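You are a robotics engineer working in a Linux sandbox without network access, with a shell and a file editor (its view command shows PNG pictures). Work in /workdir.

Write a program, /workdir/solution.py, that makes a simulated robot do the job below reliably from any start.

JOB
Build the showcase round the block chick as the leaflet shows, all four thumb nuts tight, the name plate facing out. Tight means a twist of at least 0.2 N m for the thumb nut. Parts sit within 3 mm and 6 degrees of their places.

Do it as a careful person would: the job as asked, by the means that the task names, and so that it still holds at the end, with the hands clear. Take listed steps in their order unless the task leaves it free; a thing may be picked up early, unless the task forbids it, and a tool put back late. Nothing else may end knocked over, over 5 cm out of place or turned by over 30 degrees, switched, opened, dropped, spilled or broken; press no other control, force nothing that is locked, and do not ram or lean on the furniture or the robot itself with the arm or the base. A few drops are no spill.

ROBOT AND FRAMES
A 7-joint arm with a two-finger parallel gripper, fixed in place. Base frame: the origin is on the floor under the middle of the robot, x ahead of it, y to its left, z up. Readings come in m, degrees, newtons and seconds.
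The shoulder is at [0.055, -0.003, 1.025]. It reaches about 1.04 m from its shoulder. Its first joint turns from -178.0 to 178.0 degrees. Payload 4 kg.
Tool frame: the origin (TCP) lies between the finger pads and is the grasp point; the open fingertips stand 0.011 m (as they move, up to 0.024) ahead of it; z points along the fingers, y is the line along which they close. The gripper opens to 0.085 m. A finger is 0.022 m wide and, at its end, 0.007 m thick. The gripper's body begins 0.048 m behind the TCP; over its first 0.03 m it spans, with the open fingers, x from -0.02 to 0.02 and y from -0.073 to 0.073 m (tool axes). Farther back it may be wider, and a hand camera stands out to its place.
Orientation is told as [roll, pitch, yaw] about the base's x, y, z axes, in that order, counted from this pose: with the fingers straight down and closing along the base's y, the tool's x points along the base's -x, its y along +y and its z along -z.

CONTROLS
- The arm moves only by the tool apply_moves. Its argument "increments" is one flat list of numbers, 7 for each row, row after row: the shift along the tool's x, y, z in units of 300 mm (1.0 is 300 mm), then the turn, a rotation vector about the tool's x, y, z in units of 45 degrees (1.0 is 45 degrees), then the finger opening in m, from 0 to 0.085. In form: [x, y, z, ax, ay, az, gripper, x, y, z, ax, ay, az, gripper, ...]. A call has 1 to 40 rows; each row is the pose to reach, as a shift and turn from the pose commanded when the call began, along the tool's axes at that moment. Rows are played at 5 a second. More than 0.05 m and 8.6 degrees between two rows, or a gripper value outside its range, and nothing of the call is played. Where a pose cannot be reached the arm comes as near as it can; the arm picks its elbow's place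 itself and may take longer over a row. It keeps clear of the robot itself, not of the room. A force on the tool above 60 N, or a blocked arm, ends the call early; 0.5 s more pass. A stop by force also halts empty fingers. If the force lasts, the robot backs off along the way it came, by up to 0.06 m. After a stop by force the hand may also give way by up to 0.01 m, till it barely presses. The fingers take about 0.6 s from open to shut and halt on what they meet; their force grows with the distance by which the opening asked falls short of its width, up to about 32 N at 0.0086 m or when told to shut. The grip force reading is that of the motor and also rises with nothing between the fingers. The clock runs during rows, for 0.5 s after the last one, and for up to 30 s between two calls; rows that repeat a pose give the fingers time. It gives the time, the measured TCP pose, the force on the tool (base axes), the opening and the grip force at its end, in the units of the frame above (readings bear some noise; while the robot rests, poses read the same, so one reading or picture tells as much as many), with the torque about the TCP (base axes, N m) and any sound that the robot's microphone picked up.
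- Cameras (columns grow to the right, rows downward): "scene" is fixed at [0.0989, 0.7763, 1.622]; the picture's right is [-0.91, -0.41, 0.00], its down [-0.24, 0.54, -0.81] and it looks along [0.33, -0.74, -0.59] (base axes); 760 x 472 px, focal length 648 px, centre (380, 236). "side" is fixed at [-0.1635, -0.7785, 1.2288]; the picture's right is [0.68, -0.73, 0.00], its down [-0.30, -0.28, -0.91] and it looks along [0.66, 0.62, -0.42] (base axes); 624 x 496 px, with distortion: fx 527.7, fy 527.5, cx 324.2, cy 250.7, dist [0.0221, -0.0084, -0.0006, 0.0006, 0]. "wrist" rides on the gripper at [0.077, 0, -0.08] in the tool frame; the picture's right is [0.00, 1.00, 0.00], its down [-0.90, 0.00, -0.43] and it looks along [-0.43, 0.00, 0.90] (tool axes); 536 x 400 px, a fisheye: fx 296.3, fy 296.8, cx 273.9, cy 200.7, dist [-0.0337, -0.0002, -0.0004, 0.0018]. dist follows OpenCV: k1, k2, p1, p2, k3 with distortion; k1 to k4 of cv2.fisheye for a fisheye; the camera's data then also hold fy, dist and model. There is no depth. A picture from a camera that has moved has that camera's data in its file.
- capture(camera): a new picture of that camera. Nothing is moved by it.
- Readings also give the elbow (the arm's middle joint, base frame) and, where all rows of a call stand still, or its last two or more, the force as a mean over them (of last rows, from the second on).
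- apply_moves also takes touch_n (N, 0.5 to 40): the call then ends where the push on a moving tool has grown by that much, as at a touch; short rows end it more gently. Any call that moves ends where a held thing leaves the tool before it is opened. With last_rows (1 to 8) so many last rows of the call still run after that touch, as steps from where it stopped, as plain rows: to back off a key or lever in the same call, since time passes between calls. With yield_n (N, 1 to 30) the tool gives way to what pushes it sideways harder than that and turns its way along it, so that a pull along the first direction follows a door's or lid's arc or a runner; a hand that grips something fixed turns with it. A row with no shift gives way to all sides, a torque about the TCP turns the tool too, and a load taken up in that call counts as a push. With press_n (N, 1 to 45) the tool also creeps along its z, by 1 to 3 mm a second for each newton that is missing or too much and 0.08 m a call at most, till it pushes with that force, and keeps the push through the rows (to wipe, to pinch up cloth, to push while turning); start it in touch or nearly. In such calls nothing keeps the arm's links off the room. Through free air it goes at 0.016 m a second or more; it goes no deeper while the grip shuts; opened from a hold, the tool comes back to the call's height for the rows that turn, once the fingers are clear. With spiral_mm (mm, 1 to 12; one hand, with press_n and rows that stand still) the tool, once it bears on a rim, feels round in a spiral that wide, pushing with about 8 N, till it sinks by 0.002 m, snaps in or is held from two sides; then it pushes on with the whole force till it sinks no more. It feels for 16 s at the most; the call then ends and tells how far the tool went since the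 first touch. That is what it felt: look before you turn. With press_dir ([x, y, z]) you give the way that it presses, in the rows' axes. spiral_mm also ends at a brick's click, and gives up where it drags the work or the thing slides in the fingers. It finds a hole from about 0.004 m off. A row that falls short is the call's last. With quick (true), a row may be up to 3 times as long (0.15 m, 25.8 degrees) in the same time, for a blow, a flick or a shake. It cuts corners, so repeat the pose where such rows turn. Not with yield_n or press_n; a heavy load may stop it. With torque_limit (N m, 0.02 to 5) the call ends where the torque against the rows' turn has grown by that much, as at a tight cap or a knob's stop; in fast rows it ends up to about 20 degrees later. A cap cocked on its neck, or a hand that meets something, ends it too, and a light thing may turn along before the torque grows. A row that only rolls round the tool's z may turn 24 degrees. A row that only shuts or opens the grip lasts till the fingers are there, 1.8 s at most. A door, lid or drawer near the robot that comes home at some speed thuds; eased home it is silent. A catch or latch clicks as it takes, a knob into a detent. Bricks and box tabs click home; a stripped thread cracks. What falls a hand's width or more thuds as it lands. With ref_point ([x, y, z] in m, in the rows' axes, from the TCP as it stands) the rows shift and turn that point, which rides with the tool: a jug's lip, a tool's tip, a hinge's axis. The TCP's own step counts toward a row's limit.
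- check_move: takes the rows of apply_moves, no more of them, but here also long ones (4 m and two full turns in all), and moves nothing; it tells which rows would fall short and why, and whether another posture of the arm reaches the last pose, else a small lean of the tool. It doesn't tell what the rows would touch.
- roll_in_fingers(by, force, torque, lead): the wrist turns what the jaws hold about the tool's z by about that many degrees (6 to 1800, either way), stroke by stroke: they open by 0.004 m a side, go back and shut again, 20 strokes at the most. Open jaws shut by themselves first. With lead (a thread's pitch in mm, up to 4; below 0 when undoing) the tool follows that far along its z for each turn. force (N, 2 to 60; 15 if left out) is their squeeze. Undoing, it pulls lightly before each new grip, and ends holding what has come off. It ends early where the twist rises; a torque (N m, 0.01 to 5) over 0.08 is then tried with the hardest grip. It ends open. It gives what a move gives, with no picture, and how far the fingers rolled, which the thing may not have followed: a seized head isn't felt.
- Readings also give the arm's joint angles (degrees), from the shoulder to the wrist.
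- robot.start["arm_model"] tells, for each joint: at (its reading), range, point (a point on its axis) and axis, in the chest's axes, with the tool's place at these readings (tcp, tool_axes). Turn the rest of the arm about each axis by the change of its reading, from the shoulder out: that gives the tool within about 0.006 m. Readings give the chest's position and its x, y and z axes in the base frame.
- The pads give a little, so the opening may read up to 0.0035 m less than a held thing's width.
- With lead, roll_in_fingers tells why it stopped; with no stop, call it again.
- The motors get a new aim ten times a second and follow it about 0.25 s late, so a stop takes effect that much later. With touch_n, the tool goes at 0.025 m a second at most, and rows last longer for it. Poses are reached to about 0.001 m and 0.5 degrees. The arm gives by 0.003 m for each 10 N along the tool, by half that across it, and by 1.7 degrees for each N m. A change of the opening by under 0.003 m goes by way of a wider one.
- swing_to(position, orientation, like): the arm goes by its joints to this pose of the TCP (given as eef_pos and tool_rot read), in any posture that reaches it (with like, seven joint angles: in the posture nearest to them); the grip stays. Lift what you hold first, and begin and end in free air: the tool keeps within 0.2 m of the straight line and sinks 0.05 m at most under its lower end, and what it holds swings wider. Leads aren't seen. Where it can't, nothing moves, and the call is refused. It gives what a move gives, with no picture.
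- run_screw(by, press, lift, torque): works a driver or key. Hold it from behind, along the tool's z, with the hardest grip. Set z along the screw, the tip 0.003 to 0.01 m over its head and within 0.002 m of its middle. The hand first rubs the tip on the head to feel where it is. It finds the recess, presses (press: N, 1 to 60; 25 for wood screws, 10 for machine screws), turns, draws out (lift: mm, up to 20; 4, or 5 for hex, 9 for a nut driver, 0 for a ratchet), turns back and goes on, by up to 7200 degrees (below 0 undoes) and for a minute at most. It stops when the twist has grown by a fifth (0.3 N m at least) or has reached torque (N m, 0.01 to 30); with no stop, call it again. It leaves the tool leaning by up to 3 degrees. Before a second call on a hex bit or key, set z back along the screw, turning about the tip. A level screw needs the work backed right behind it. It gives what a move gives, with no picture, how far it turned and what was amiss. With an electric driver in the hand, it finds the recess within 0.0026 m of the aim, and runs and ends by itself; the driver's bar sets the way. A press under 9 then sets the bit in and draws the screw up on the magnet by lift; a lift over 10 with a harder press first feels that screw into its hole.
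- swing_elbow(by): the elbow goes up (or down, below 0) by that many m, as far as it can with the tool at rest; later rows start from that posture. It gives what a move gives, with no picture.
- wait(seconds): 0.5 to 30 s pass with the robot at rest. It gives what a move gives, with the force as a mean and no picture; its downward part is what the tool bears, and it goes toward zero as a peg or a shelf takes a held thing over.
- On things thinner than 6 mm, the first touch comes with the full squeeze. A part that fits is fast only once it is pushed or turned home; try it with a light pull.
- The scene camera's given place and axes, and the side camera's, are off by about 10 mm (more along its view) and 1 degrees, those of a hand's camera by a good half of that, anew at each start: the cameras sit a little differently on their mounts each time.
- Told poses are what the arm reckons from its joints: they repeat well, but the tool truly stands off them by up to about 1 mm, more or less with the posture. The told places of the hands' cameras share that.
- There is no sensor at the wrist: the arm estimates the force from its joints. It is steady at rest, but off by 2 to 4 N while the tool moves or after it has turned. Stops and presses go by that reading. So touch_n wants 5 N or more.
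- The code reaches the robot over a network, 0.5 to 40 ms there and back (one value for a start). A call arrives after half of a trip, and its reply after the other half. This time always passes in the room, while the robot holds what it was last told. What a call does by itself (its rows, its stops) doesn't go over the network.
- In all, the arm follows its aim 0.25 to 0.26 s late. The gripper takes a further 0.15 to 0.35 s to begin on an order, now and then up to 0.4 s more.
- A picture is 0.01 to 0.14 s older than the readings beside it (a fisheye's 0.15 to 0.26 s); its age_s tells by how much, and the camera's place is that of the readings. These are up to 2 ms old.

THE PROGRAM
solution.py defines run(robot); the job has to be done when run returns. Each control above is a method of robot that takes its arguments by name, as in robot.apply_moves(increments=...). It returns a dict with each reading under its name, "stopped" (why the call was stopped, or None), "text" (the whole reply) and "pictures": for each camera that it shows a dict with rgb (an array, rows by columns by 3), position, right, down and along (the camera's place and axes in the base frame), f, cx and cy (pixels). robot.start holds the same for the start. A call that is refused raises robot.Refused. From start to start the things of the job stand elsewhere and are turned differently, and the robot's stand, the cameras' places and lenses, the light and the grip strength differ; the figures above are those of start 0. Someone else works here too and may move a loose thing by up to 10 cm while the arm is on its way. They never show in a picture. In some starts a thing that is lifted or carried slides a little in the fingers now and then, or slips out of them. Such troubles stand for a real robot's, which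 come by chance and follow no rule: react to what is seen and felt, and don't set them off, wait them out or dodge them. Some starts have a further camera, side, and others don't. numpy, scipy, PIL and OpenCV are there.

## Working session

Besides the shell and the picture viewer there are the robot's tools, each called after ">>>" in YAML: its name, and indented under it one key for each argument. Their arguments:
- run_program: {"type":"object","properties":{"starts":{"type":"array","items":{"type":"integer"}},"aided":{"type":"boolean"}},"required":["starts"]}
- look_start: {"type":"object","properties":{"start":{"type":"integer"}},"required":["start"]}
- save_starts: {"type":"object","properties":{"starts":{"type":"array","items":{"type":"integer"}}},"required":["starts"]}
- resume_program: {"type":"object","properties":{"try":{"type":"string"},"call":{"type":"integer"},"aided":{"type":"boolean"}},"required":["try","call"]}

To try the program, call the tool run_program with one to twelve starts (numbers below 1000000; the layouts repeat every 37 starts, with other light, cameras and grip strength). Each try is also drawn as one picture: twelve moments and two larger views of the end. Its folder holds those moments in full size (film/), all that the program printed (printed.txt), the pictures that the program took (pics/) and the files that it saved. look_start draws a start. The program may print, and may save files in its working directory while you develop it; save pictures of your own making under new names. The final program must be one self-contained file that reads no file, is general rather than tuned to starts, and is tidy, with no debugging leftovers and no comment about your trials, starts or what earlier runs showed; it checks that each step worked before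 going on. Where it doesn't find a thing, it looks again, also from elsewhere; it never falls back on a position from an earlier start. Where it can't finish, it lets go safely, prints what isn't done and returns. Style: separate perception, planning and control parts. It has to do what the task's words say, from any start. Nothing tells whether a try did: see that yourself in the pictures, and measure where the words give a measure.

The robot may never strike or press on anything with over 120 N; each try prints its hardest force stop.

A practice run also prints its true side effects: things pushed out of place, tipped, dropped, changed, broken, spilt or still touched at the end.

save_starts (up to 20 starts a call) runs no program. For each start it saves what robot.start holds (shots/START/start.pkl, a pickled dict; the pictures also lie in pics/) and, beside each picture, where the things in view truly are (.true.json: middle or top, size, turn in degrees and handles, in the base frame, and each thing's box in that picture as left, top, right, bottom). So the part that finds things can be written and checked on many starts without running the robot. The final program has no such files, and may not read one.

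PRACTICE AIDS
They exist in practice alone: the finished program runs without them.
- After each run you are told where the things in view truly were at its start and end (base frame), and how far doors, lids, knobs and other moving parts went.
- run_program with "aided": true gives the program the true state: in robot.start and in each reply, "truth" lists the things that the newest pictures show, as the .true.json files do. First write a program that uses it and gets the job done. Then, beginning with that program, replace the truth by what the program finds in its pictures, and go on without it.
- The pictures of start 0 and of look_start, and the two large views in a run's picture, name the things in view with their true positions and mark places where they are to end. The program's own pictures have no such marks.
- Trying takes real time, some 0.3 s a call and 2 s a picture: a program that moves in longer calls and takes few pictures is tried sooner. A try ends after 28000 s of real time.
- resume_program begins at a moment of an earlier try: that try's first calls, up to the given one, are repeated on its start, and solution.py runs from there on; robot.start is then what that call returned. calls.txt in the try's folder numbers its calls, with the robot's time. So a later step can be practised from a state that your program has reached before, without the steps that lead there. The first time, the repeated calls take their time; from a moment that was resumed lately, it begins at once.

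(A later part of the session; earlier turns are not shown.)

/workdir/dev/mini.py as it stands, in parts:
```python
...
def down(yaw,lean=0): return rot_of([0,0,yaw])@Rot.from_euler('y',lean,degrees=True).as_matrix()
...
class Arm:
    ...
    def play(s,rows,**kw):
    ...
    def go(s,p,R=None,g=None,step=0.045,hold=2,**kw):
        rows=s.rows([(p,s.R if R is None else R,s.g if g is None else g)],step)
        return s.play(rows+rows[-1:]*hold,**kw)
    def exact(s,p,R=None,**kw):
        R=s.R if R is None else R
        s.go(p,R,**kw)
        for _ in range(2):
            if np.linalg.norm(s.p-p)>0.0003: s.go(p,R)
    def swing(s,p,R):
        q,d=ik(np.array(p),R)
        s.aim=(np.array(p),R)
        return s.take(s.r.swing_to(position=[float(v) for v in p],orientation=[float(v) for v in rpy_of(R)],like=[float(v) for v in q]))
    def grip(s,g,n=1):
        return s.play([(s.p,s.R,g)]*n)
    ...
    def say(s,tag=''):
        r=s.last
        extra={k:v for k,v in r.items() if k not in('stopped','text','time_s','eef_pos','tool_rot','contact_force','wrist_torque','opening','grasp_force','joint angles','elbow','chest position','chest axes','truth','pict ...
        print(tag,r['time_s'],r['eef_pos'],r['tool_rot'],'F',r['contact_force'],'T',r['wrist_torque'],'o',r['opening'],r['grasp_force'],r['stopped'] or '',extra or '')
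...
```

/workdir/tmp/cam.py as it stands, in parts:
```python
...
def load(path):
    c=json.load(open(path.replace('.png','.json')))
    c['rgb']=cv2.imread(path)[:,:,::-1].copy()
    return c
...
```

>>> run_program:
  starts: [36]

```text
start 36: the program ran to its end; ended at 246 s after 131 calls; force stops 0; side effects: none; picture: runs/004_start36/film.png
truly, at the start (base frame, m): showcase base middle [0.505, -0.015, 0.816], turned -90.0 degrees; thrust bearing middle [0.363, 0.05, 0.754], turned 39.0 degrees; red turntable middle [0.38, -0.325, 0.762], turned -90.0 degrees; block chick middle [0.484, -0.165, 0.776], turned -90.0 degrees; showcase lid middle [0.535, -0.305, 0.765], turned -90.0 degrees; slotted post middle [0.37, 0.155, 0.799], turned -90.0 degrees; clear pane middle [0.385, 0.29, 0.797], turned -90.0 degrees; slotted post middle [0.44, 0.155, 0.799], turned -90.0 degrees; clear pane middle [0.445, 0.29, 0.797], turned -90.0 degrees; slotted post middle [0.51, 0.155, 0.799], turned -90.0 degrees; clear pane middle [0.505, 0.29, 0.797], turned -90.0 degrees; slotted post middle [0.58, 0.155, 0.799], turned -90.0 degrees; clear pane middle [0.565, 0.29, 0.797], turned -90.0 degrees; name plate middle [0.585, -0.165, 0.763], turned -90.0 degrees; thumb nut middle [0.604, 0.108, 0.756], turned 14.0 degrees; thumb nut middle [0.288, -0.285, 0.747], turned 154.0 degrees
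truly, at the end (base frame, m): showcase base middle [0.505, -0.015, 0.816], turned -90.0 degrees; thrust bearing middle [0.363, 0.05, 0.754], turned 39.0 degrees; red turntable middle [0.394, -0.269, 0.762], turned -92.0 degrees; block chick middle [0.484, -0.165, 0.776], turned -90.0 degrees; showcase lid middle [0.535, -0.305, 0.765], turned -90.0 degrees; slotted post middle [0.37, 0.155, 0.799], turned -90.0 degrees; clear pane middle [0.385, 0.29, 0.797], turned -90.0 degrees; slotted post middle [0.44, 0.155, 0.799], turned -90.0 degrees; clear pane middle [0.445, 0.29, 0.797], turned -90.0 degrees; slotted post middle [0.51, 0.155, 0.799], turned -90.0 degrees; clear pane middle [0.505, 0.29, 0.797], turned -90.0 degrees; slotted post middle [0.58, 0.155, 0.799], turned -90.0 degrees; clear pane middle [0.565, 0.29, 0.797], turned -90.0 degrees; name plate middle [0.585, -0.165, 0.763], turned -90.0 degrees; thumb nut middle [0.604, 0.108, 0.756], turned 14.0 degrees; thumb nut middle [0.288, -0.285, 0.747], turned 154.0 degrees
0.879] (array([ 0.4, -0.5,  0.4]), array([ 0.1 , -0.1 ,  0.13])) (array([-1.2,  0.4, -0.5]), array([0.1 , 0.  , 0.13])) [-29.  23.  -4. 115. -11.  28.  35.] [-26.  23.   0. 115. -14.  29.  38.] 158.9 None
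23 chick [ 0.5   -0.183  0.879] (array([-0.3, -0.2,  0.4]), array([-0.2 , -0.19, -0.15])) (array([-0.2,  0.4, -0.5]), array([ 0.3 ,  0.1 , -0.07])) [-33.  38.  -2.  87. -14.  64. 128.] [-31.  38.   0.  87. -15.  64. 129.] 167.0 None
24 chick [ 0.475 -0.174  0.848] (array([-0.3,  0.1,  0.2]), array([-0.21,  0.03,  0.22])) (array([ 0.2,  0. , -0.4]), array([ 0.07, -0.19, -0.1 ])) [-44.  29. -10. 120. -42.  24. -86.] [-37.  28.   0. 120. -50.  27. -79.] 182.2 None
25 chick [ 0.486 -0.205  0.872] (array([ 0.5, -0.2,  0.1]), array([-0.16,  0.16,  0.13])) (array([-0.1,  0.4, -0.3]), array([ 0.09, -0.03, -0.1 ])) [-37.  36.   1.  93. -22.  59. -59.] [-38.  36.   0.  93. -22.  59. -60.] 187.8 None
26 post [0.44  0.18  0.909] (array([0.1, 0.3, 0.1]), array([-0.  , -0.1 ,  0.03])) (array([-0.6, -0.6,  0.3]), array([-0. , -0. , -0.1])) [  34.   29.    0.   96.   14.   64. -132.] [  35.   29.    0.   96.   14.   64. -132.] 194.3 None
27 post [0.415 0.155 0.909] (array([ 0.1, -0.2,  0.6]), array([ 0. ,  0.2, -0.1])) (array([-0.1,  0.1, -0.3]), array([ 0.1 , -0.1 ,  0.33])) [ 29.  13.  -1. 123.  15.  31. -41.] [ 30.  13.   0. 123.  15.  31. -42.] 202.0 None
28 post [0.44  0.13  0.909] (array([-0.2, -0.3,  0.1]), array([-0.1 ,  0.1 , -0.27])) (array([ 0.7,  0.6, -0.6]), array([ 0.  , -0.1 ,  0.27])) [  6.  21.  -1. 111. -21.  48.  97.] [  7.  21.   0. 111. -21.  48.  97.] 211.3 None
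29 pane [0.445 0.315 0.904] (array([ 0.4, -0.1,  0.1]), array([0.1 , 0.19, 0.05])) (array([-0.2, -0.4,  0.5]), array([-0.2 , -0.1 ,  0.03])) [  47.   40.    2.   76.   10.   74. -139.] [  46.   40.    0.   76.   11.   75. -140.] 225.6 None
30 pane [0.42  0.29  0.904] (array([ 0.2,  0.2, -0.1]), array([-0. , -0.1, -0.2])) (array([-0.3, -0.1,  0. ]), array([-0.1 ,  0.2 ,  0.17])) [ 46.  23.   1. 108.  17.  39. -58.] [ 46.  23.   0. 108.  18.  39. -59.] 232.7 None
31 pane [0.445 0.265 0.904] (array([ 0.7, -0.2,  0.2]), array([-0.2 ,  0.1 ,  0.13])) (array([-0.7,  0.5,  0.2]), array([ 0.2, -0. , -0.1])) [ 24.  26.  -2. 104. -19.  45.  77.] [ 25.  26.   0. 104. -20.  45.  78.] 241.9 None
32 pane [0.445 0.346 0.95 ] (array([0.4, 0.5, 0.2]), array([ 0.1 , -0.09, -0.17])) (array([-0.4, -0.6, -0.5]), array([-0.1 ,  0.09,  0.37])) [49. 44. -1. 63. 13. 89. 39.] [49. 44.  0. 63. 13. 89. 39.] 246.5 None
```

```bash
cd /workdir; ls runs/004_start36/*.pkl | xargs -n1 basename | tr '\n' ' '; grep -E "skip|refus" runs/004_start36/printed.txt; cat > tmp/mos.py <<'E'
import sys,pickle,glob,cv2,numpy as np
def rd(f): return pickle.load(open(f,'rb'))['pictures']['wrist']['rgb'][:,:,::-1].copy() if f.endswith('pkl') else cv2.imread(f)
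def mos(files,out,cols=3,scale=1.0,crop=None):
    ims=[]
    for f in files:
        im=rd(f)
        if crop: im=im[crop[1]:crop[3],crop[0]:crop[2]]
        im=cv2.resize(im,None,fx=scale,fy=scale,interpolation=cv2.INTER_CUBIC if scale>1 else cv2.INTER_AREA)
        if ims and im.shape!=ims[0].shape: im=cv2.resize(im,ims[0].shape[1::-1])
        cv2.putText(im,f.split('/')[-1][:-4],(4,14),0,0.5,(255,0,255),1); ims.append(im)
    while len(ims)%cols: ims.append(ims[0]*0)
    cv2.imwrite(out,np.vstack([np.hstack(ims[i:i+cols]) for i in range(0,len(ims),cols)]))
if __name__=='__main__':
    crop=None if sys.argv[3]=='-' else [int(v) for v in sys.argv[3].split(',')]
    mos(sys.argv[4:],'tmp/m.png',int(sys.argv[1]),float(sys.argv[2]),crop)
E
cd /workdir; R=runs/004_start36; python3 tmp/mos.py 3 2 130,90,410,310 $R/v14* $R/v15* $R/v16* $R/v20* $R/v24* $R/v25* $R/v27* $R/v32* $R/v07*
```

```text
v00_base.pkl v01_base.pkl v02_base.pkl v03_base.pkl v04_base.pkl v05_base.pkl v06_base.pkl v07_baseo.pkl v08_baseo.pkl v09_baseo.pkl v10_baseo.pkl v11_tt.pkl v12_tt.pkl v13_tt.pkl v14_tto.pkl v15_nuto.pkl v16_nut.pkl v17_lid.pkl v18_lid.pkl v19_lid.pkl v20_lid.pkl v21_chick.pkl v22_chick.pkl v23_chick.pkl v24_chick.pkl v25_chick.pkl v26_post.pkl v27_post.pkl v28_post.pkl v29_pane.pkl v30_pane.pkl v31_pane.pkl v32_pane.pkl 
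```

View /workdir/tmp/m.png

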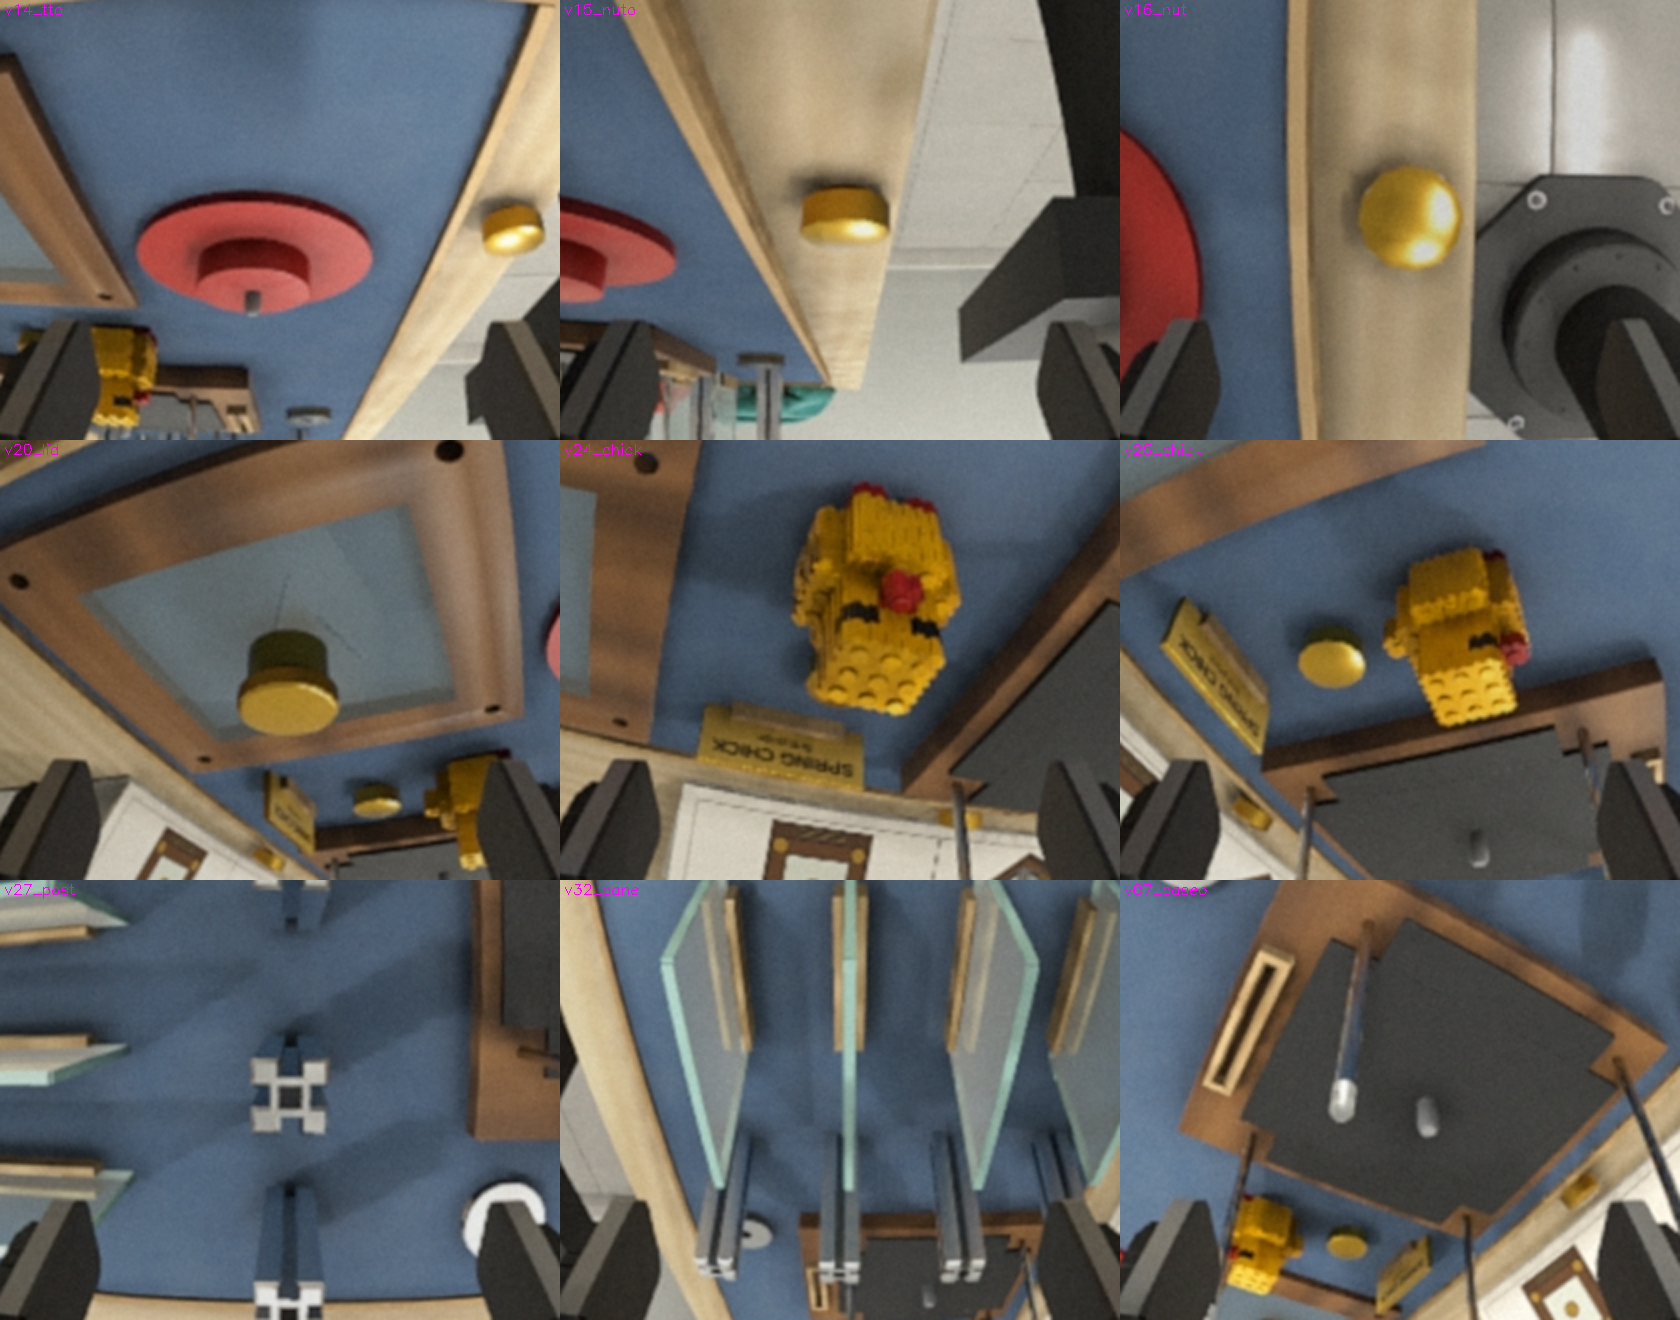

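```bash
cd /workdir; cat > dev/vis.py <<'E'
import numpy as np, cv2, pickle, glob
from scipy.spatial.transform import Rotation as Rot
from scipy.optimize import least_squares
class View:
    mount=np.zeros(6)
    def __init__(s,pic):
        s.rgb=np.ascontiguousarray(pic['rgb']); s.pos0=np.array(pic['position'],float)
        u,_,vt=np.linalg.svd(np.array([pic['right'],pic['down'],pic['along']],float)); s.A0=u@vt
        s.f=np.array([pic['f'],pic.get('fy',pic['f'])]); s.c=np.array([pic['cx'],pic['cy']]); s.k=np.array(pic['dist'])
        s.img=s.rgb.astype(np.float32)
    def frame(s,m=None):
        m=View.mount if m is None else m
        return s.pos0+m[:3]@s.A0, Rot.from_rotvec(m[3:6]).as_matrix().T@s.A0
    def project(s,P,m=None):
        pos,A=s.frame(m); q=(P-pos)@A.T; k=s.k
        r=np.hypot(q[...,0],q[...,1])+1e-12; t=np.arctan2(r,q[...,2]); t2=t*t
        td=t*(1+t2*(k[0]+t2*(k[1]+t2*(k[2]+t2*k[3]))))
        return s.c+s.f*q[...,:2]*(td/r)[...,None]+(0 if m is None or len(m)<8 else m[6:8])
    def ray(s,uv):
        x=(np.asarray(uv,float)-s.c)/s.f; td=np.linalg.norm(x,axis=-1)+1e-12; t=td.copy(); k=s.k
        for _ in range(8): t2=t*t; t=td/(1+t2*(k[0]+t2*(k[1]+t2*(k[2]+t2*k[3]))))
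        d=np.concatenate([x*(np.sin(t)/td)[...,None],np.cos(t)[...,None]],-1)
        return d@s.frame()[1]
    def onz(s,uv,z):
        d=s.ray(uv);p=s.frame()[0]; return p+d*((z-p[2])/d[...,2])[...,None]
    def sample(s,uv,img=None):
        uv=uv.astype(np.float32); return cv2.remap(s.img if img is None else img,uv[...,0],uv[...,1],cv2.INTER_CUBIC)
    def ortho(s,c,half,res,z,yaw=0):
        g=np.arange(-half,half+1e-9,res); X,Y=np.meshgrid(g,-g); a=np.radians(yaw)
        P=np.stack([c[0]+X*np.cos(a)-Y*np.sin(a),c[1]+X*np.sin(a)+Y*np.cos(a),X*0+z],-1)
        return np.clip(s.sample(s.project(P)),0,255).astype(np.uint8)
def loadv(pat): return [View(pickle.load(open(f,'rb'))['pictures']['wrist']) for f in sorted(glob.glob(pat))]
def tri(obs):
    A=np.zeros((3,3));b=np.zeros(3)
    for c,uv in obs:
        d=c.ray(uv);M=np.eye(3)-np.outer(d,d);A+=M;b+=M@c.frame()[0]
    return np.linalg.solve(A,b)
E
cat > tmp/ba.py <<'E'
import sys; sys.path.insert(0,'dev')
from vis import *
V=loadv('runs/004_start36/v*.pkl')
sift=cv2.SIFT_create(contrastThreshold=0.015)
K=[]
for v in V:
    g=cv2.cvtColor(v.rgb,cv2.COLOR_RGB2GRAY); m=np.zeros_like(g); m[:245,20:-20]=1; m[:380,190:350]=1
    k,d=sift.detectAndCompute(g,m); K.append((np.array([p.pt for p in k])-0.25,d,np.array([p.size for p in k])))
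M=[]
bf=cv2.BFMatcher()
for i in range(len(V)):
    for j in range(i+1,len(V)):
        for a,b in bf.knnMatch(K[i][1],K[j][1],k=2):
            if a.distance<0.7*b.distance and K[i][2][a.queryIdx]<7: M.append((i,j,*K[i][0][a.queryIdx],*K[j][0][a.trainIdx]))
M=np.array(M); print(len(M))
I=M[:,0].astype(int);J=M[:,1].astype(int)
def res(m):
    View.mount=m[:6]
    P=np.array([v.frame()[0] for v in V]); da=np.zeros((len(M),3));db=da.copy()
    for i,v in enumerate(V):
        da[I==i]=v.ray(M[I==i,2:4]); db[J==i]=v.ray(M[J==i,4:6])
    n=np.cross(da,db); nn=np.linalg.norm(n,axis=1)+1e-9; b=P[J]-P[I]
    ta=np.sum(np.cross(b,db)*n,1)/nn**2; tb=np.sum(np.cross(b,da)*n,1)/nn**2
    return np.sum(b*n,1)/nn/(np.abs(ta)+np.abs(tb)+0.02)*2*296,ta,tb,nn
m=np.zeros(6)
for th in (25,8,3,2,2):
    r,ta,tb,nn=res(m); ok=(np.abs(r)<th)&(ta>0.08)&(tb>0.08)&(ta<0.6)&(nn>0.15)
    o=least_squares(lambda m:res(m)[0][ok],m,loss='cauchy',f_scale=th/3,x_scale=[1e-3]*3+[3e-3]*3); m=o.x
    print(ok.sum(),np.round(m[:3]*1000,2),np.round(np.degrees(m[3:]),3),np.median(np.abs(o.fun)))
View.mount=m; np.save('tmp/mount36.npy',m)
ims=[V[i].ortho([0.505,-0.015],0.11,0.0004,0.766)[:,:,::-1] for i in (0,1,2,3,4,5)]
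cv2.imwrite('tmp/m.png',np.vstack([np.hstack(ims[:3]),np.hstack(ims[3:])]))
E
python3 tmp/ba.py
```

```text
10114
3700 [ 1.07  2.52 -8.39] [-0.02  -0.338 -0.251] 0.7195778547982499
3193 [ 0.85  2.1  -7.8 ] [-0.053 -0.301 -0.212] 0.5560628610133574
2848 [ 0.89  2.01 -7.74] [-0.058 -0.304 -0.222] 0.4869961694867878
2681 [ 0.9   2.01 -7.72] [-0.055 -0.307 -0.224] 0.44570820368180414
2681 [ 0.9   2.01 -7.72] [-0.055 -0.307 -0.224] 0.44572204780197483
```

View /workdir/tmp/m.png

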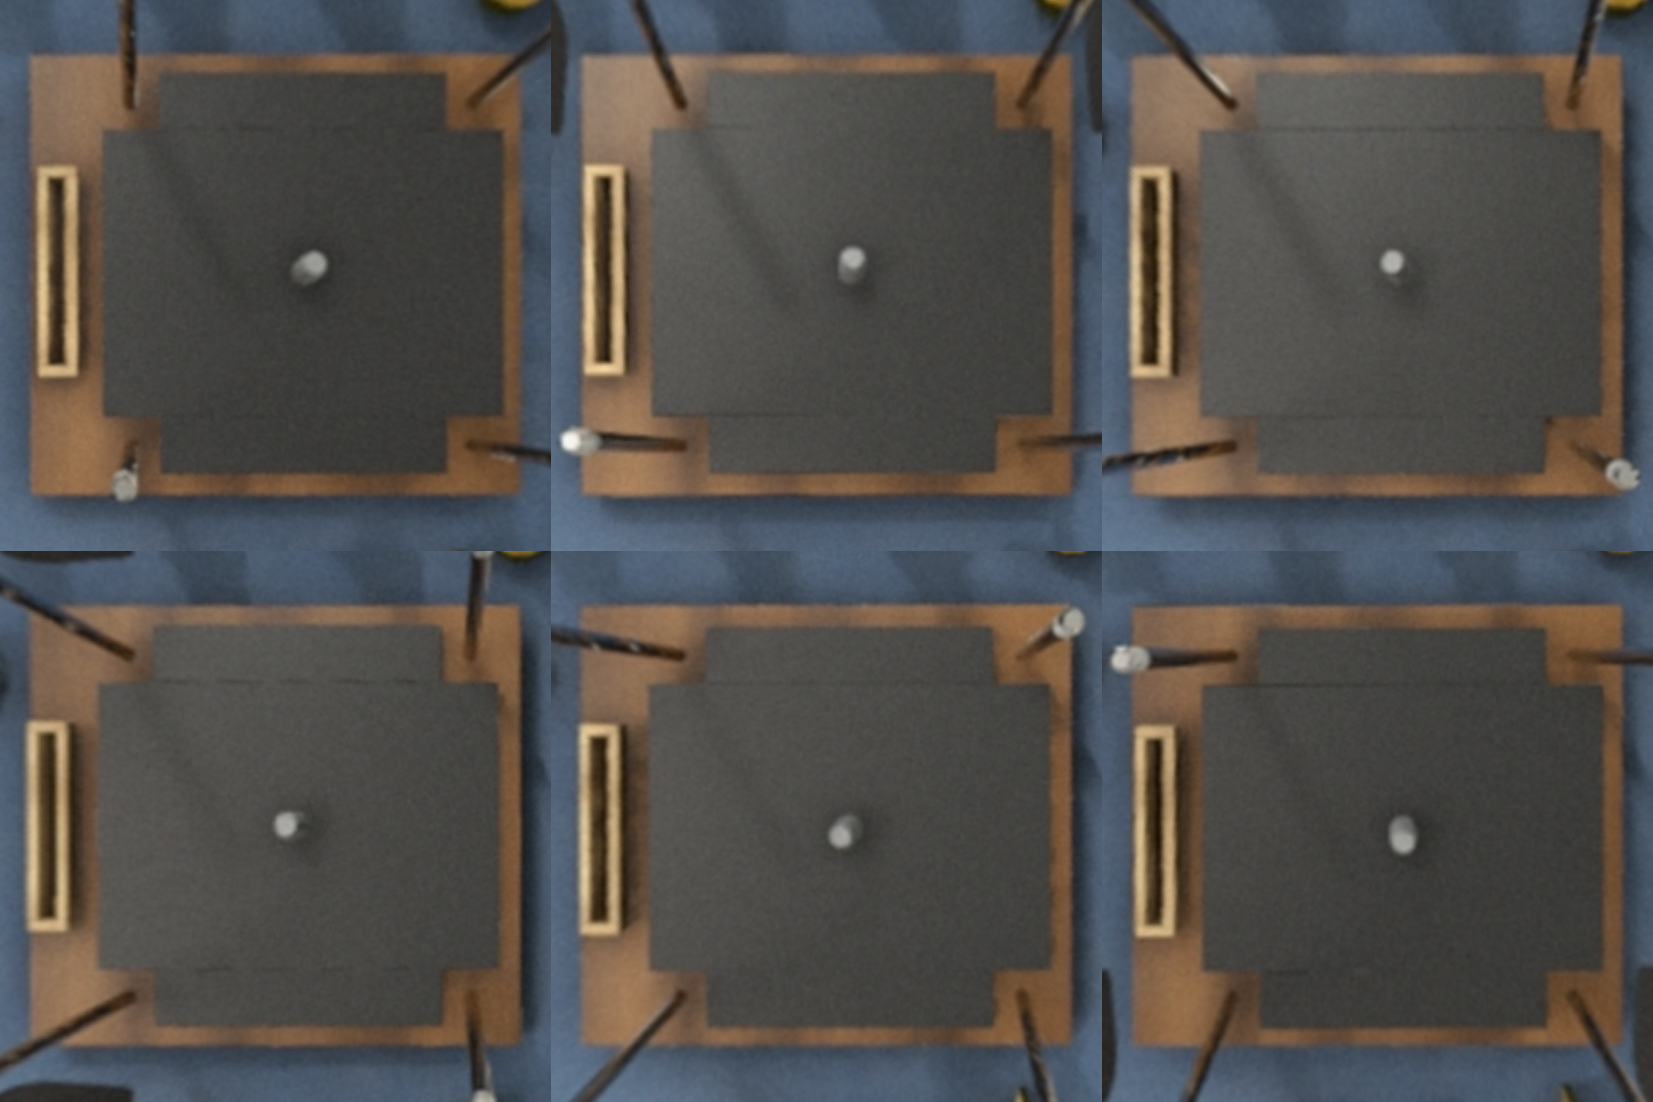

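```bash
cd /workdir; cat > dev/edge.py <<'E'
from vis import *
BRIGHT=np.array([1,1,1])/3.; WARM=np.array([1,0,-1.]); RED=np.array([1,-0.5,-0.5]); GOLD=np.array([0.5,0.5,-1]); MINT=np.array([-0.3,1,-0.4])
def ring(r,z,ch,z0=None,c=(0,0),n=36,hole=False):
    a=np.arange(n)*2*np.pi/n; N=np.stack([np.cos(a),np.sin(a),0*a],1)
    P=N*r+[c[0],c[1],z]; return pack(P,-N if hole else N,z0,ch)
def poly(pts,z,ch,z0=None,n=None,hole=False,closed=True):
    pts=np.array(pts,float); P=[];N=[]
    for i in range(len(pts)-(not closed)):
        a,b=pts[i],pts[(i+1)%len(pts)]; d=b-a; L=np.linalg.norm(d); k=n[i] if isinstance(n,list) else n
        for t in (np.arange(k)+1)/(k+1): P.append([*(a+d*t),z]); N.append([d[1]/L,-d[0]/L,0])
    N=np.array(N); return pack(np.array(P),-N if hole else N,z0,ch)
def rect(x0,x1,y0,y1): return [(x0,y0),(x1,y0),(x1,y1),(x0,y1)]
def pack(P,N,z0,ch):
    B=P.copy()
    if z0 is not None: B[:,2]=z0
    return np.hstack([P,B,N,np.cross([0,0,1.],N),np.tile(ch,(len(P),1))])
def place(E,R,t,v,near=None):
    P=E[:,:3]@R.T+t;B=E[:,3:6]@R.T+t;N=E[:,6:9]@R.T
    if near is None: near=np.sum(N*(v.frame()[0]-P),1)>0
    return np.where(near[:,None],B,P),N,E[:,9:12]@R.T,near
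def seek(v,E,R,t,reach,minimum=4):
    P,N,T,near=place(E,R,t,v); uv=v.project(P)
    d=v.project(P+1e-4*T)-uv; d/=np.linalg.norm(d,axis=1)[:,None]+1e-12; n=np.stack([-d[:,1],d[:,0]],1)
    n*=np.sign(np.sum(n*(v.project(P+1e-4*N)-uv),1))[:,None]
    s=np.arange(-reach-1,reach+1.01,0.5); g=uv[:,None]+s[None,:,None]*n[:,None]
    prof=sum(v.sample(g+k*d[:,None]) for k in(-1,0,1))/3
    val=np.einsum('nsc,nc->ns',prof,E[:,12:15]); gr=(val[:,:-2]-val[:,2:]); s=s[1:-1]
    i=np.argmax(gr[:,1:-1]*np.exp(-0.5*(s[1:-1]/reach)**2),1)+1; k=np.arange(len(E))
    for _ in range(2): i=np.clip(i+(gr[k,i+1]>gr[k,i]).astype(int)-(gr[k,i-1]>gr[k,i]),1,len(s)-2)
    a,b,c=gr[k,i-1],gr[k,i],gr[k,i+1]; off=s[i]+0.25*(a-c)/np.minimum(a-2*b+c,-1e-6)
    ok=(b>minimum)&(b>=a)&(b>=c)&(uv[:,0]>12)&(uv[:,0]<524)&(uv[:,1]>8)&((uv[:,1]<245)|((np.abs(uv[:,0]-272)<80)&(uv[:,1]<380)))
    ok&=np.sum((P-v.frame()[0])*v.frame()[1][2],1)>0
    return uv+off[:,None]*n,n,ok,near
def measure(V,shape,par,free,pose,reach=(4,3,2,2),mount=False,name=''):
    par=dict(par); x=np.array([par[k] for k in free]+list(pose)+(list(View.mount[:3]*1000)+list(np.degrees(View.mount[3:])) if mount else []),float); nf=len(free)
    def unpack(x):
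        p=dict(par); p.update(zip(free,x[:nf])); E=shape(**{k:v/1000 for k,v in p.items()})
        if mount: View.mount=np.r_[x[-6:-3]/1000,np.radians(x[-3:])]
        return E,Rot.from_euler('z',x[nf+2],degrees=True).as_matrix(),np.array([x[nf]/1000,x[nf+1]/1000,0.749])
    for rc in reach:
        E,R,t=unpack(x); O=[seek(v,E,R,t,rc) for v in V]; x0=x.copy()
        def res(x):
            E,R,t=unpack(x)
            return np.concatenate([np.sum((v.project(place(E,R,t,v,near)[0])-q)*n,1)[ok] for v,(q,n,ok,near) in zip(V,O)]+[(x-x0)*0.05])
        o=least_squares(res,x,loss='cauchy',f_scale=rc/4); x=o.x
    print(name,{k:round(float(v),2) for k,v in zip(free,x)},np.round(x[nf:],2),len(o.fun),'med',np.median(np.abs(o.fun)).round(3))
    return unpack(x)
def draw(v,E,R,t,sc=3,half=None):
    uv=v.project(place(E,R,t,v)[0]); im=cv2.resize(v.rgb[:,:,::-1],None,fx=sc,fy=sc,interpolation=cv2.INTER_CUBIC)
    for p in (uv+0.5)*sc-0.5: cv2.circle(im,(int(p[0]*16),int(p[1]*16)),16,(0,255,0),-1,cv2.LINE_AA,4)
    if half: c=(uv.mean(0)*sc); im=cv2.getRectSubPix(im,(2*half,2*half),(float(c[0]),float(c[1])))
    return im
E
cat > tmp/meas.py <<'E'
import sys; sys.path.insert(0,'dev')
from edge import *
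V=loadv('runs/004_start36/v*.pkl'); View.mount=np.load('tmp/mount36.npy')
def cross(a,b): return [(-b,-a),(b,-a),(b,-b),(a,-b),(a,b),(b,b),(b,a),(-b,a),(-b,b),(-a,b),(-a,-b),(-b,-b)]
def base(w,f,bk,h,da,db,dh,sy,sw,sl,sh,iw,il,pr,ph):
    return np.vstack([poly(rect(-w,w,-f,bk),h,WARM,0,n=20),poly(cross(da,db),dh,-WARM,h,n=[14,3,3]*4),
      poly(rect(-sl,sl,-sy-sw,-sy+sw),sh,BRIGHT,n=[10,2]*2),poly(rect(-il,il,-sy-iw,-sy+iw),sh,BRIGHT,n=[10,1]*2,hole=True),ring(pr,ph,BRIGHT,n=12)])
par=dict(w=88,f=108,bk=88,h=16,da=80,db=57,dh=19,sy=96,sw=8,sl=42,sh=24,iw=3.5,il=37.5,pr=4.5,ph=35)
out=[]
r=measure(V[:11],base,par,list(par),[515,-15,-90],mount=True,name='base'); out+=[draw(V[7],*r,half=330)]
def lid(w,h,hs,hr,iw,kr,kh): return np.vstack([poly(rect(-w,w,-w,w),h,WARM,0,n=20),poly(rect(-iw,iw,-iw,iw),h,WARM,n=14,hole=True),ring(kr,kh,BRIGHT)]+[ring(hr,h,BRIGHT,c=(a*hs,b*hs),n=10,hole=True) for a in(-1,1) for b in(-1,1)])
par=dict(w=82,h=8,hs=68,hr=4,iw=55,kr=15,kh=32)
r=measure(V[17:21],lid,par,list(par),[535,-305,-90],name='lid'); out+=[draw(V[20],*r,half=330)]
def tt(r,h,hr,hh,pr,ph): return np.vstack([ring(r,h,RED,0,n=60),ring(hr,hh,BRIGHT),ring(pr,ph,-RED,n=12)])
par=dict(r=48,h=5,hr=22,hh=19,pr=3,ph=27)
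r=measure(V[11:15],tt,par,list(par),[380,-325,-90],name='tt'); out+=[draw(V[14],*r,sc=5,half=330)]
def post(w,s,d,b,h):
    q=[(s,-w),(w,-w),(w,-s),(d,-s),(d,s)]; pts=[]
    for k in range(4): pts+=q; q=[(-y,x) for x,y in q]
    return np.vstack([poly(pts,h,BRIGHT,n=2),poly(rect(-b,b,-b,b),h,BRIGHT,n=2,hole=True)])
par=dict(w=11,s=3.2,d=6,b=3.5,h=100)
r=measure(V[26:29],post,par,list(par),[440,155,-90],reach=(2,2,1.5,1.5),name='post'); out+=[draw(V[27],*r,sc=9,half=330)]
def pane(l,w,h): return poly(rect(-l,l,-w,w),h,BRIGHT,n=[20,1]*2)
par=dict(l=61.5,w=2,h=95)
r=measure(V[29:33],pane,par,list(par),[445,290,-90],name='pane'); out+=[draw(V[29],*r,sc=2,half=330)]
def brg(r,h,hr): return np.vstack([ring(r,h,BRIGHT),ring(hr,h,BRIGHT,n=12,hole=True)])
par=dict(r=21,h=10,hr=5)
r=measure(V[:7]+V[26:29],brg,par,list(par),[363,50,0],name='brg'); out+=[draw(V[27],*r,sc=6,half=330)]
cv2.imwrite('tmp/m.png',cv2.resize(np.vstack([np.hstack(out[:3]),np.hstack(out[3:])]),None,fx=0.8,fy=0.8,interpolation=cv2.INTER_AREA))
E
python3 tmp/meas.py
```

```text
base {'w': 91.11, 'f': 112.0, 'bk': 91.0, 'h': 18.84, 'da': 82.13, 'db': 58.82, 'dh': 21.89, 'sy': 100.06, 'sw': 8.04, 'sl': 42.36, 'sh': 26.88, 'iw': 3.36, 'il': 37.65, 'pr': 3.93, 'ph': 42.22} [ 5.1543e+02 -1.4920e+01 -9.0950e+01  2.6700e+00 -1.9000e-01 -1.9310e+01
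 -5.3000e-01 -6.3000e-01  7.5000e-01] 2353 med 0.275
lid {'w': 86.82, 'h': 7.62, 'hs': 71.99, 'hr': 3.75, 'iw': 57.11, 'kr': 17.34, 'kh': 31.68} [ 535.62 -304.83  -91.06] 725 med 0.404
tt {'r': 49.12, 'h': 3.27, 'hr': 21.52, 'hh': 19.77, 'pr': 26.09, 'ph': 39.0} [ 380.35 -325.24  -89.82] 27 med 0.094
post {'w': 10.9, 's': 4.15, 'd': 6.12, 'b': 3.48, 'h': 95.76} [439.51 155.01 -91.04] 121 med 0.133
pane {'l': 66.49, 'w': 2.75, 'h': 89.22} [444.69 283.89 -90.57] 144 med 0.42
brg {'r': 22.25, 'h': 12.05, 'hr': 4.85} [359.26  54.84   0.76] 301 med 0.284
```

View /workdir/tmp/m.png

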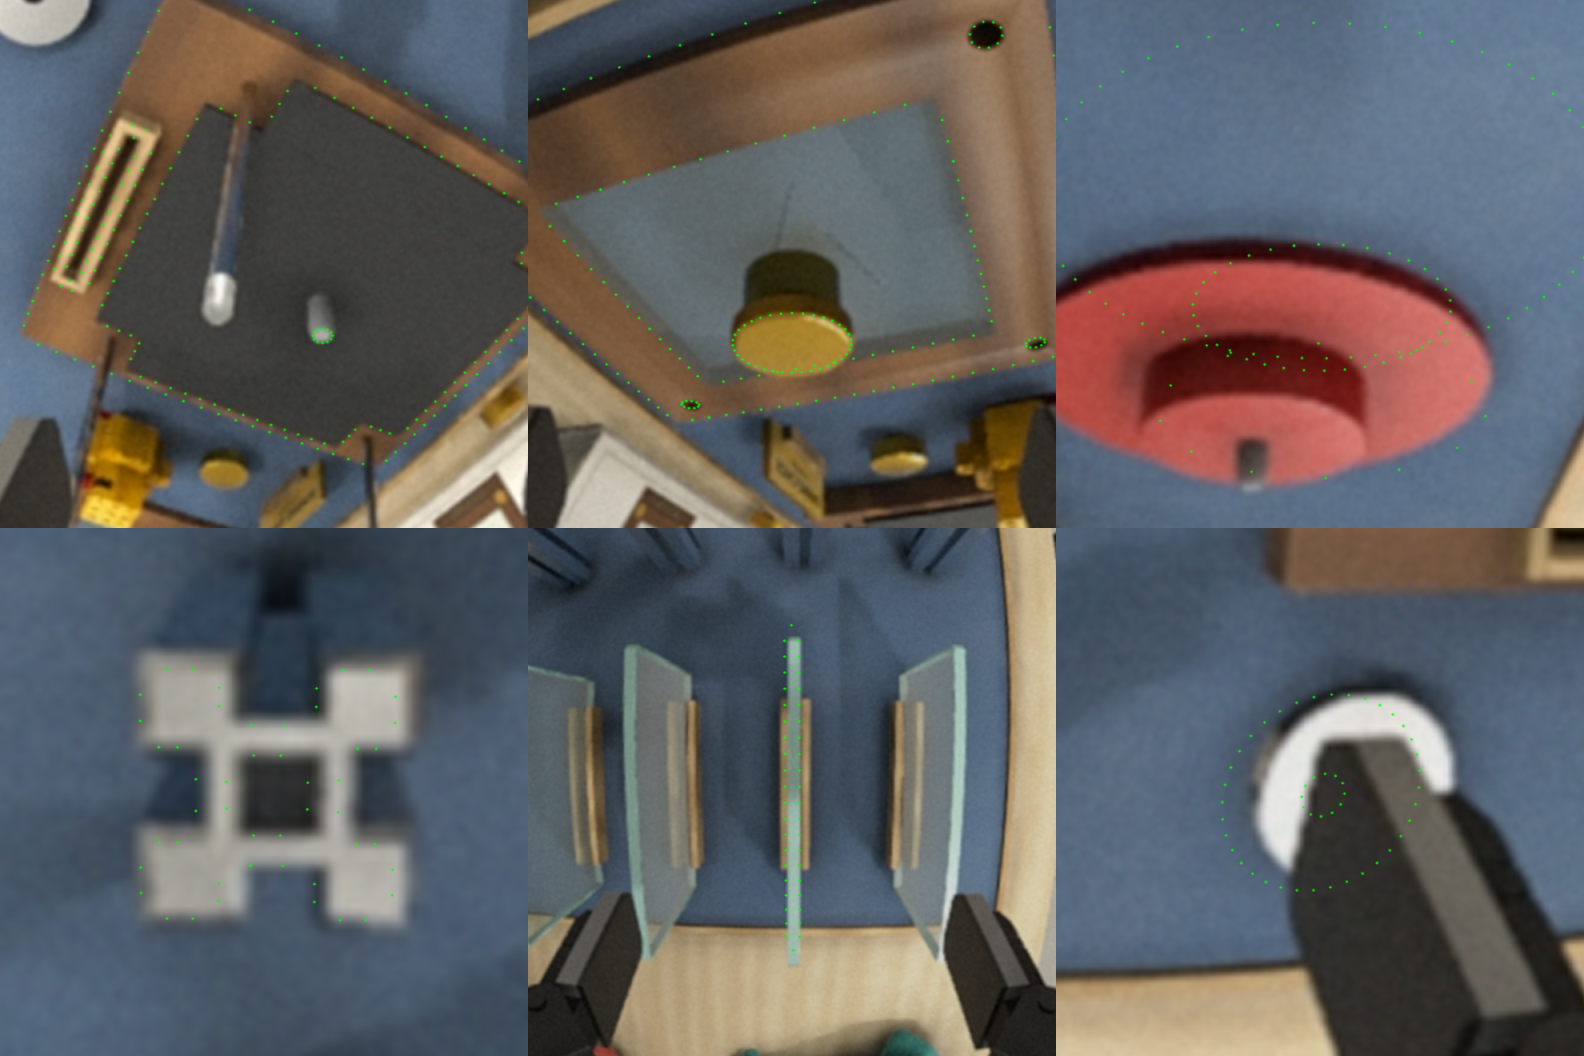

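```bash
cd /workdir; sed -i 's/mount=True,name/name/; s/\[380,-325,-90\]/[394,-269,-90]/; s/V\[:7\]+V\[26:29\],brg/V[:7]+V[26:27]+V[28:29],brg/; s/draw(V\[27\],\*r,sc=6/draw(V[28],*r,sc=6/' tmp/meas.py; sed -i 's/np.round(x\[nf:\],2)/[round(float(v),2) for v in x[nf:]]/' dev/edge.py; python3 tmp/meas.py; cat > tmp/o.py <<'E'
import sys; sys.path.insert(0,'dev')
from edge import *
V=loadv('runs/004_start36/v*.pkl'); View.mount=np.load('tmp/mount36.npy')
def vert(v,c,half,res):
    d=np.array(c)-v.frame()[0]; d[2]=0; d/=np.linalg.norm(d); r=np.array([d[1],-d[0],0])
    g=np.arange(-half,half+1e-9,res); X,Y=np.meshgrid(g,-g)
    im=np.clip(v.sample(v.project(np.array(c)+X[...,None]*r+Y[...,None]*[0,0,1.])),0,255).astype(np.uint8)[:,:,::-1].copy()
    for k in range(0,len(g),50): im[k,::4]=(255,0,255); im[::4,k]=(255,0,255)
    return im
def orth(v,c,z):
    im=v.ortho(c,0.04,0.0002,z)[:,:,::-1].copy()
    for k in range(0,401,50): im[k,::4]=(255,0,255); im[::4,k]=(255,0,255)
    return im
ims=[vert(V[15],[0.288,-0.285,0.75],0.02,0.0001),vert(V[7],[0.447,-0.083,0.87],0.02,0.0001),vert(V[14],[0.394,-0.269,0.769],0.04,0.0002),vert(V[20],[0.535,-0.305,0.769],0.04,0.0002),
orth(V[21],[0.484,-0.165],0.803),orth(V[22],[0.484,-0.165],0.803),orth(V[23],[0.484,-0.165],0.78),vert(V[20],[0.484,-0.165,0.779],0.04,0.0002)]
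cv2.imwrite('tmp/m2.png',np.vstack([np.hstack(ims[:4]),np.hstack(ims[4:])]))
E
python3 tmp/o.py
```

```text
base {'w': 87.58, 'f': 107.74, 'bk': 87.69, 'h': 18.17, 'da': 78.96, 'db': 56.56, 'dh': 21.17, 'sy': 96.17, 'sw': 7.74, 'sl': 40.6, 'sh': 26.12, 'iw': 3.24, 'il': 36.1, 'pr': 3.76, 'ph': 41.38} [515.05, -14.72, -89.9] 2348 med 0.312
lid {'w': 81.8, 'h': 8.71, 'hs': 67.91, 'hr': 3.51, 'iw': 53.77, 'kr': 16.17, 'kh': 31.65} [535.56, -304.83, -89.93] 727 med 0.18
tt {'r': 47.92, 'h': 5.95, 'hr': 22.63, 'hh': 18.27, 'pr': 3.62, 'ph': 22.92} [394.67, -268.66, -87.49] 324 med 0.244
post {'w': 9.96, 's': 3.77, 'd': 5.63, 'b': 3.18, 'h': 101.21} [440.0, 154.9, -90.16] 149 med 0.186
pane {'l': 60.56, 'w': 2.2, 'h': 95.94} [444.88, 289.13, -89.87] 162 med 0.228
brg {'r': 21.42, 'h': 10.29, 'hr': 4.72} [363.02, 49.97, -0.01] 360 med 0.144
```

View /workdir/tmp/m2.png

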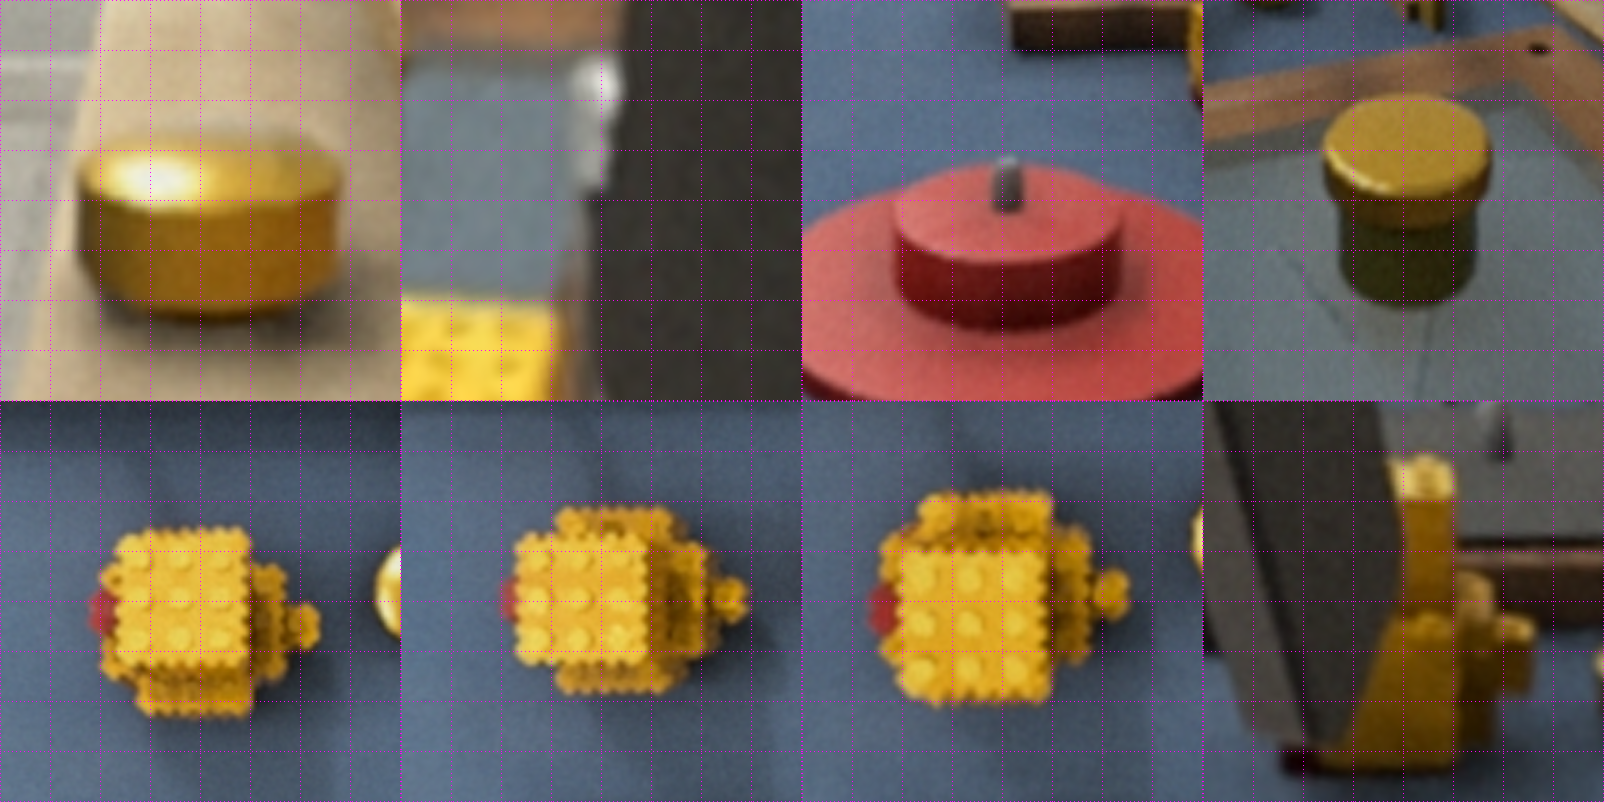

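```bash
cd /workdir; cat dev/mini.py > solution.py; cat >> solution.py <<'E'
def run(robot):
    a=Arm(robot); C=np.array([0.515,-0.015]); k=[0]
    def snap(n): k[0]+=1; return a.snap(f's{k[0]:02d}_{n}')
    def find(name,near):
        r=snap('see'); T=[t for t in r['truth'] if name in t['name']]
        t=min(T,key=lambda t:np.linalg.norm(np.array(t['centre'][:2])-near)); return np.array(t['centre'][:2])
    def over(xy,yaw,z,g=None):
        a.go([a.p[0],a.p[1],0.99],hold=0); a.go([*xy,0.99],down(yaw),g=g,hold=0); a.exact([*xy,z],down(yaw))
    def job(name,xy,yaw,z,w,to,yaw2,rise,entry,off=(0,0)):
        over(xy,yaw,z+0.06,w+0.02); xy=find(name,xy)+off
        a.exact([*xy,z+0.03],down(yaw)); a.exact([*xy,z],down(yaw),step=0.01); a.say(name+' at')
        a.grip(0.0); a.say('  shut'); snap(name+'_held0')
        a.go([*xy,z+0.03],step=0.01); a.say('  lifted')
        over(to,yaw2,z+rise+entry+0.004); a.say('  above'); snap(name+'_above')
        a.go([*to,z+rise-0.004],step=0.005,touch_n=8,hold=0); a.say('  down want %.4f'%(z+rise))
        if a.p[2]>z+rise+0.003:
            a.play([(a.p,a.R,a.g)]*2,press_n=10,spiral_mm=4); a.say('  spiral'); print(a.last['text'].split('\n')[-3:])
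            if a.p[2]>z+rise+0.003: a.go([a.p[0],a.p[1],z+rise-0.004],step=0.005,touch_n=8,hold=0); a.say('  down')
        snap(name+'_in'); a.grip(w+0.012); a.say('  open')
        a.go(a.p+[0,0,0.06],step=0.02); r=snap(name+'_done')
        print('   ',[(t['centre'],t['yaw'],t['tilt']) for t in r['truth'] if name in t['name'] and np.linalg.norm(np.array(t['centre'][:2])-to)<0.03])
    a.swing([0.45,0,1.02],down(180))
    job('bearing',[0.363,0.05],180,0.773,0.042,C,180,0.021,0.02)
    job('turntable',[0.38,-0.325],180,0.7785,0.045,C,180,0.031,0.01)
    job('chick',[0.484,-0.165],180,0.809,0.025,C,180,0.049,0.009,off=np.array([-0.004,0]))
    for x,c in zip((0.37,0.44,0.51,0.58),((1,-1),(1,1),(-1,-1),(-1,1))):
        job('post',[x,0.155],180,0.841,0.022,C+np.array(c)*0.068,180,0.018,0.116)
    for x,c,yaw in zip((0.385,0.445,0.505,0.565),((1,0),(-1,0),(0,-1),(0,1)),(270,270,180,180)):
        job('pane',[x,0.29],270,0.844,0.004,C+np.array(c)*0.068,yaw,0.021,0.097)
    job('lid',[0.535,-0.305],180,0.787,0.032,C,180,0.118,0.016)
    over([0.288,-0.285],180,0.82,0.05); xy=find('nut',[0.288,-0.285]); a.exact([*xy,0.7655],step=0.01); a.grip(0); a.say('nut'); snap('nut_held')
    over(C+[-0.068,-0.068],180,0.915); snap('nut_above')
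E
```

```text
(no output)
```

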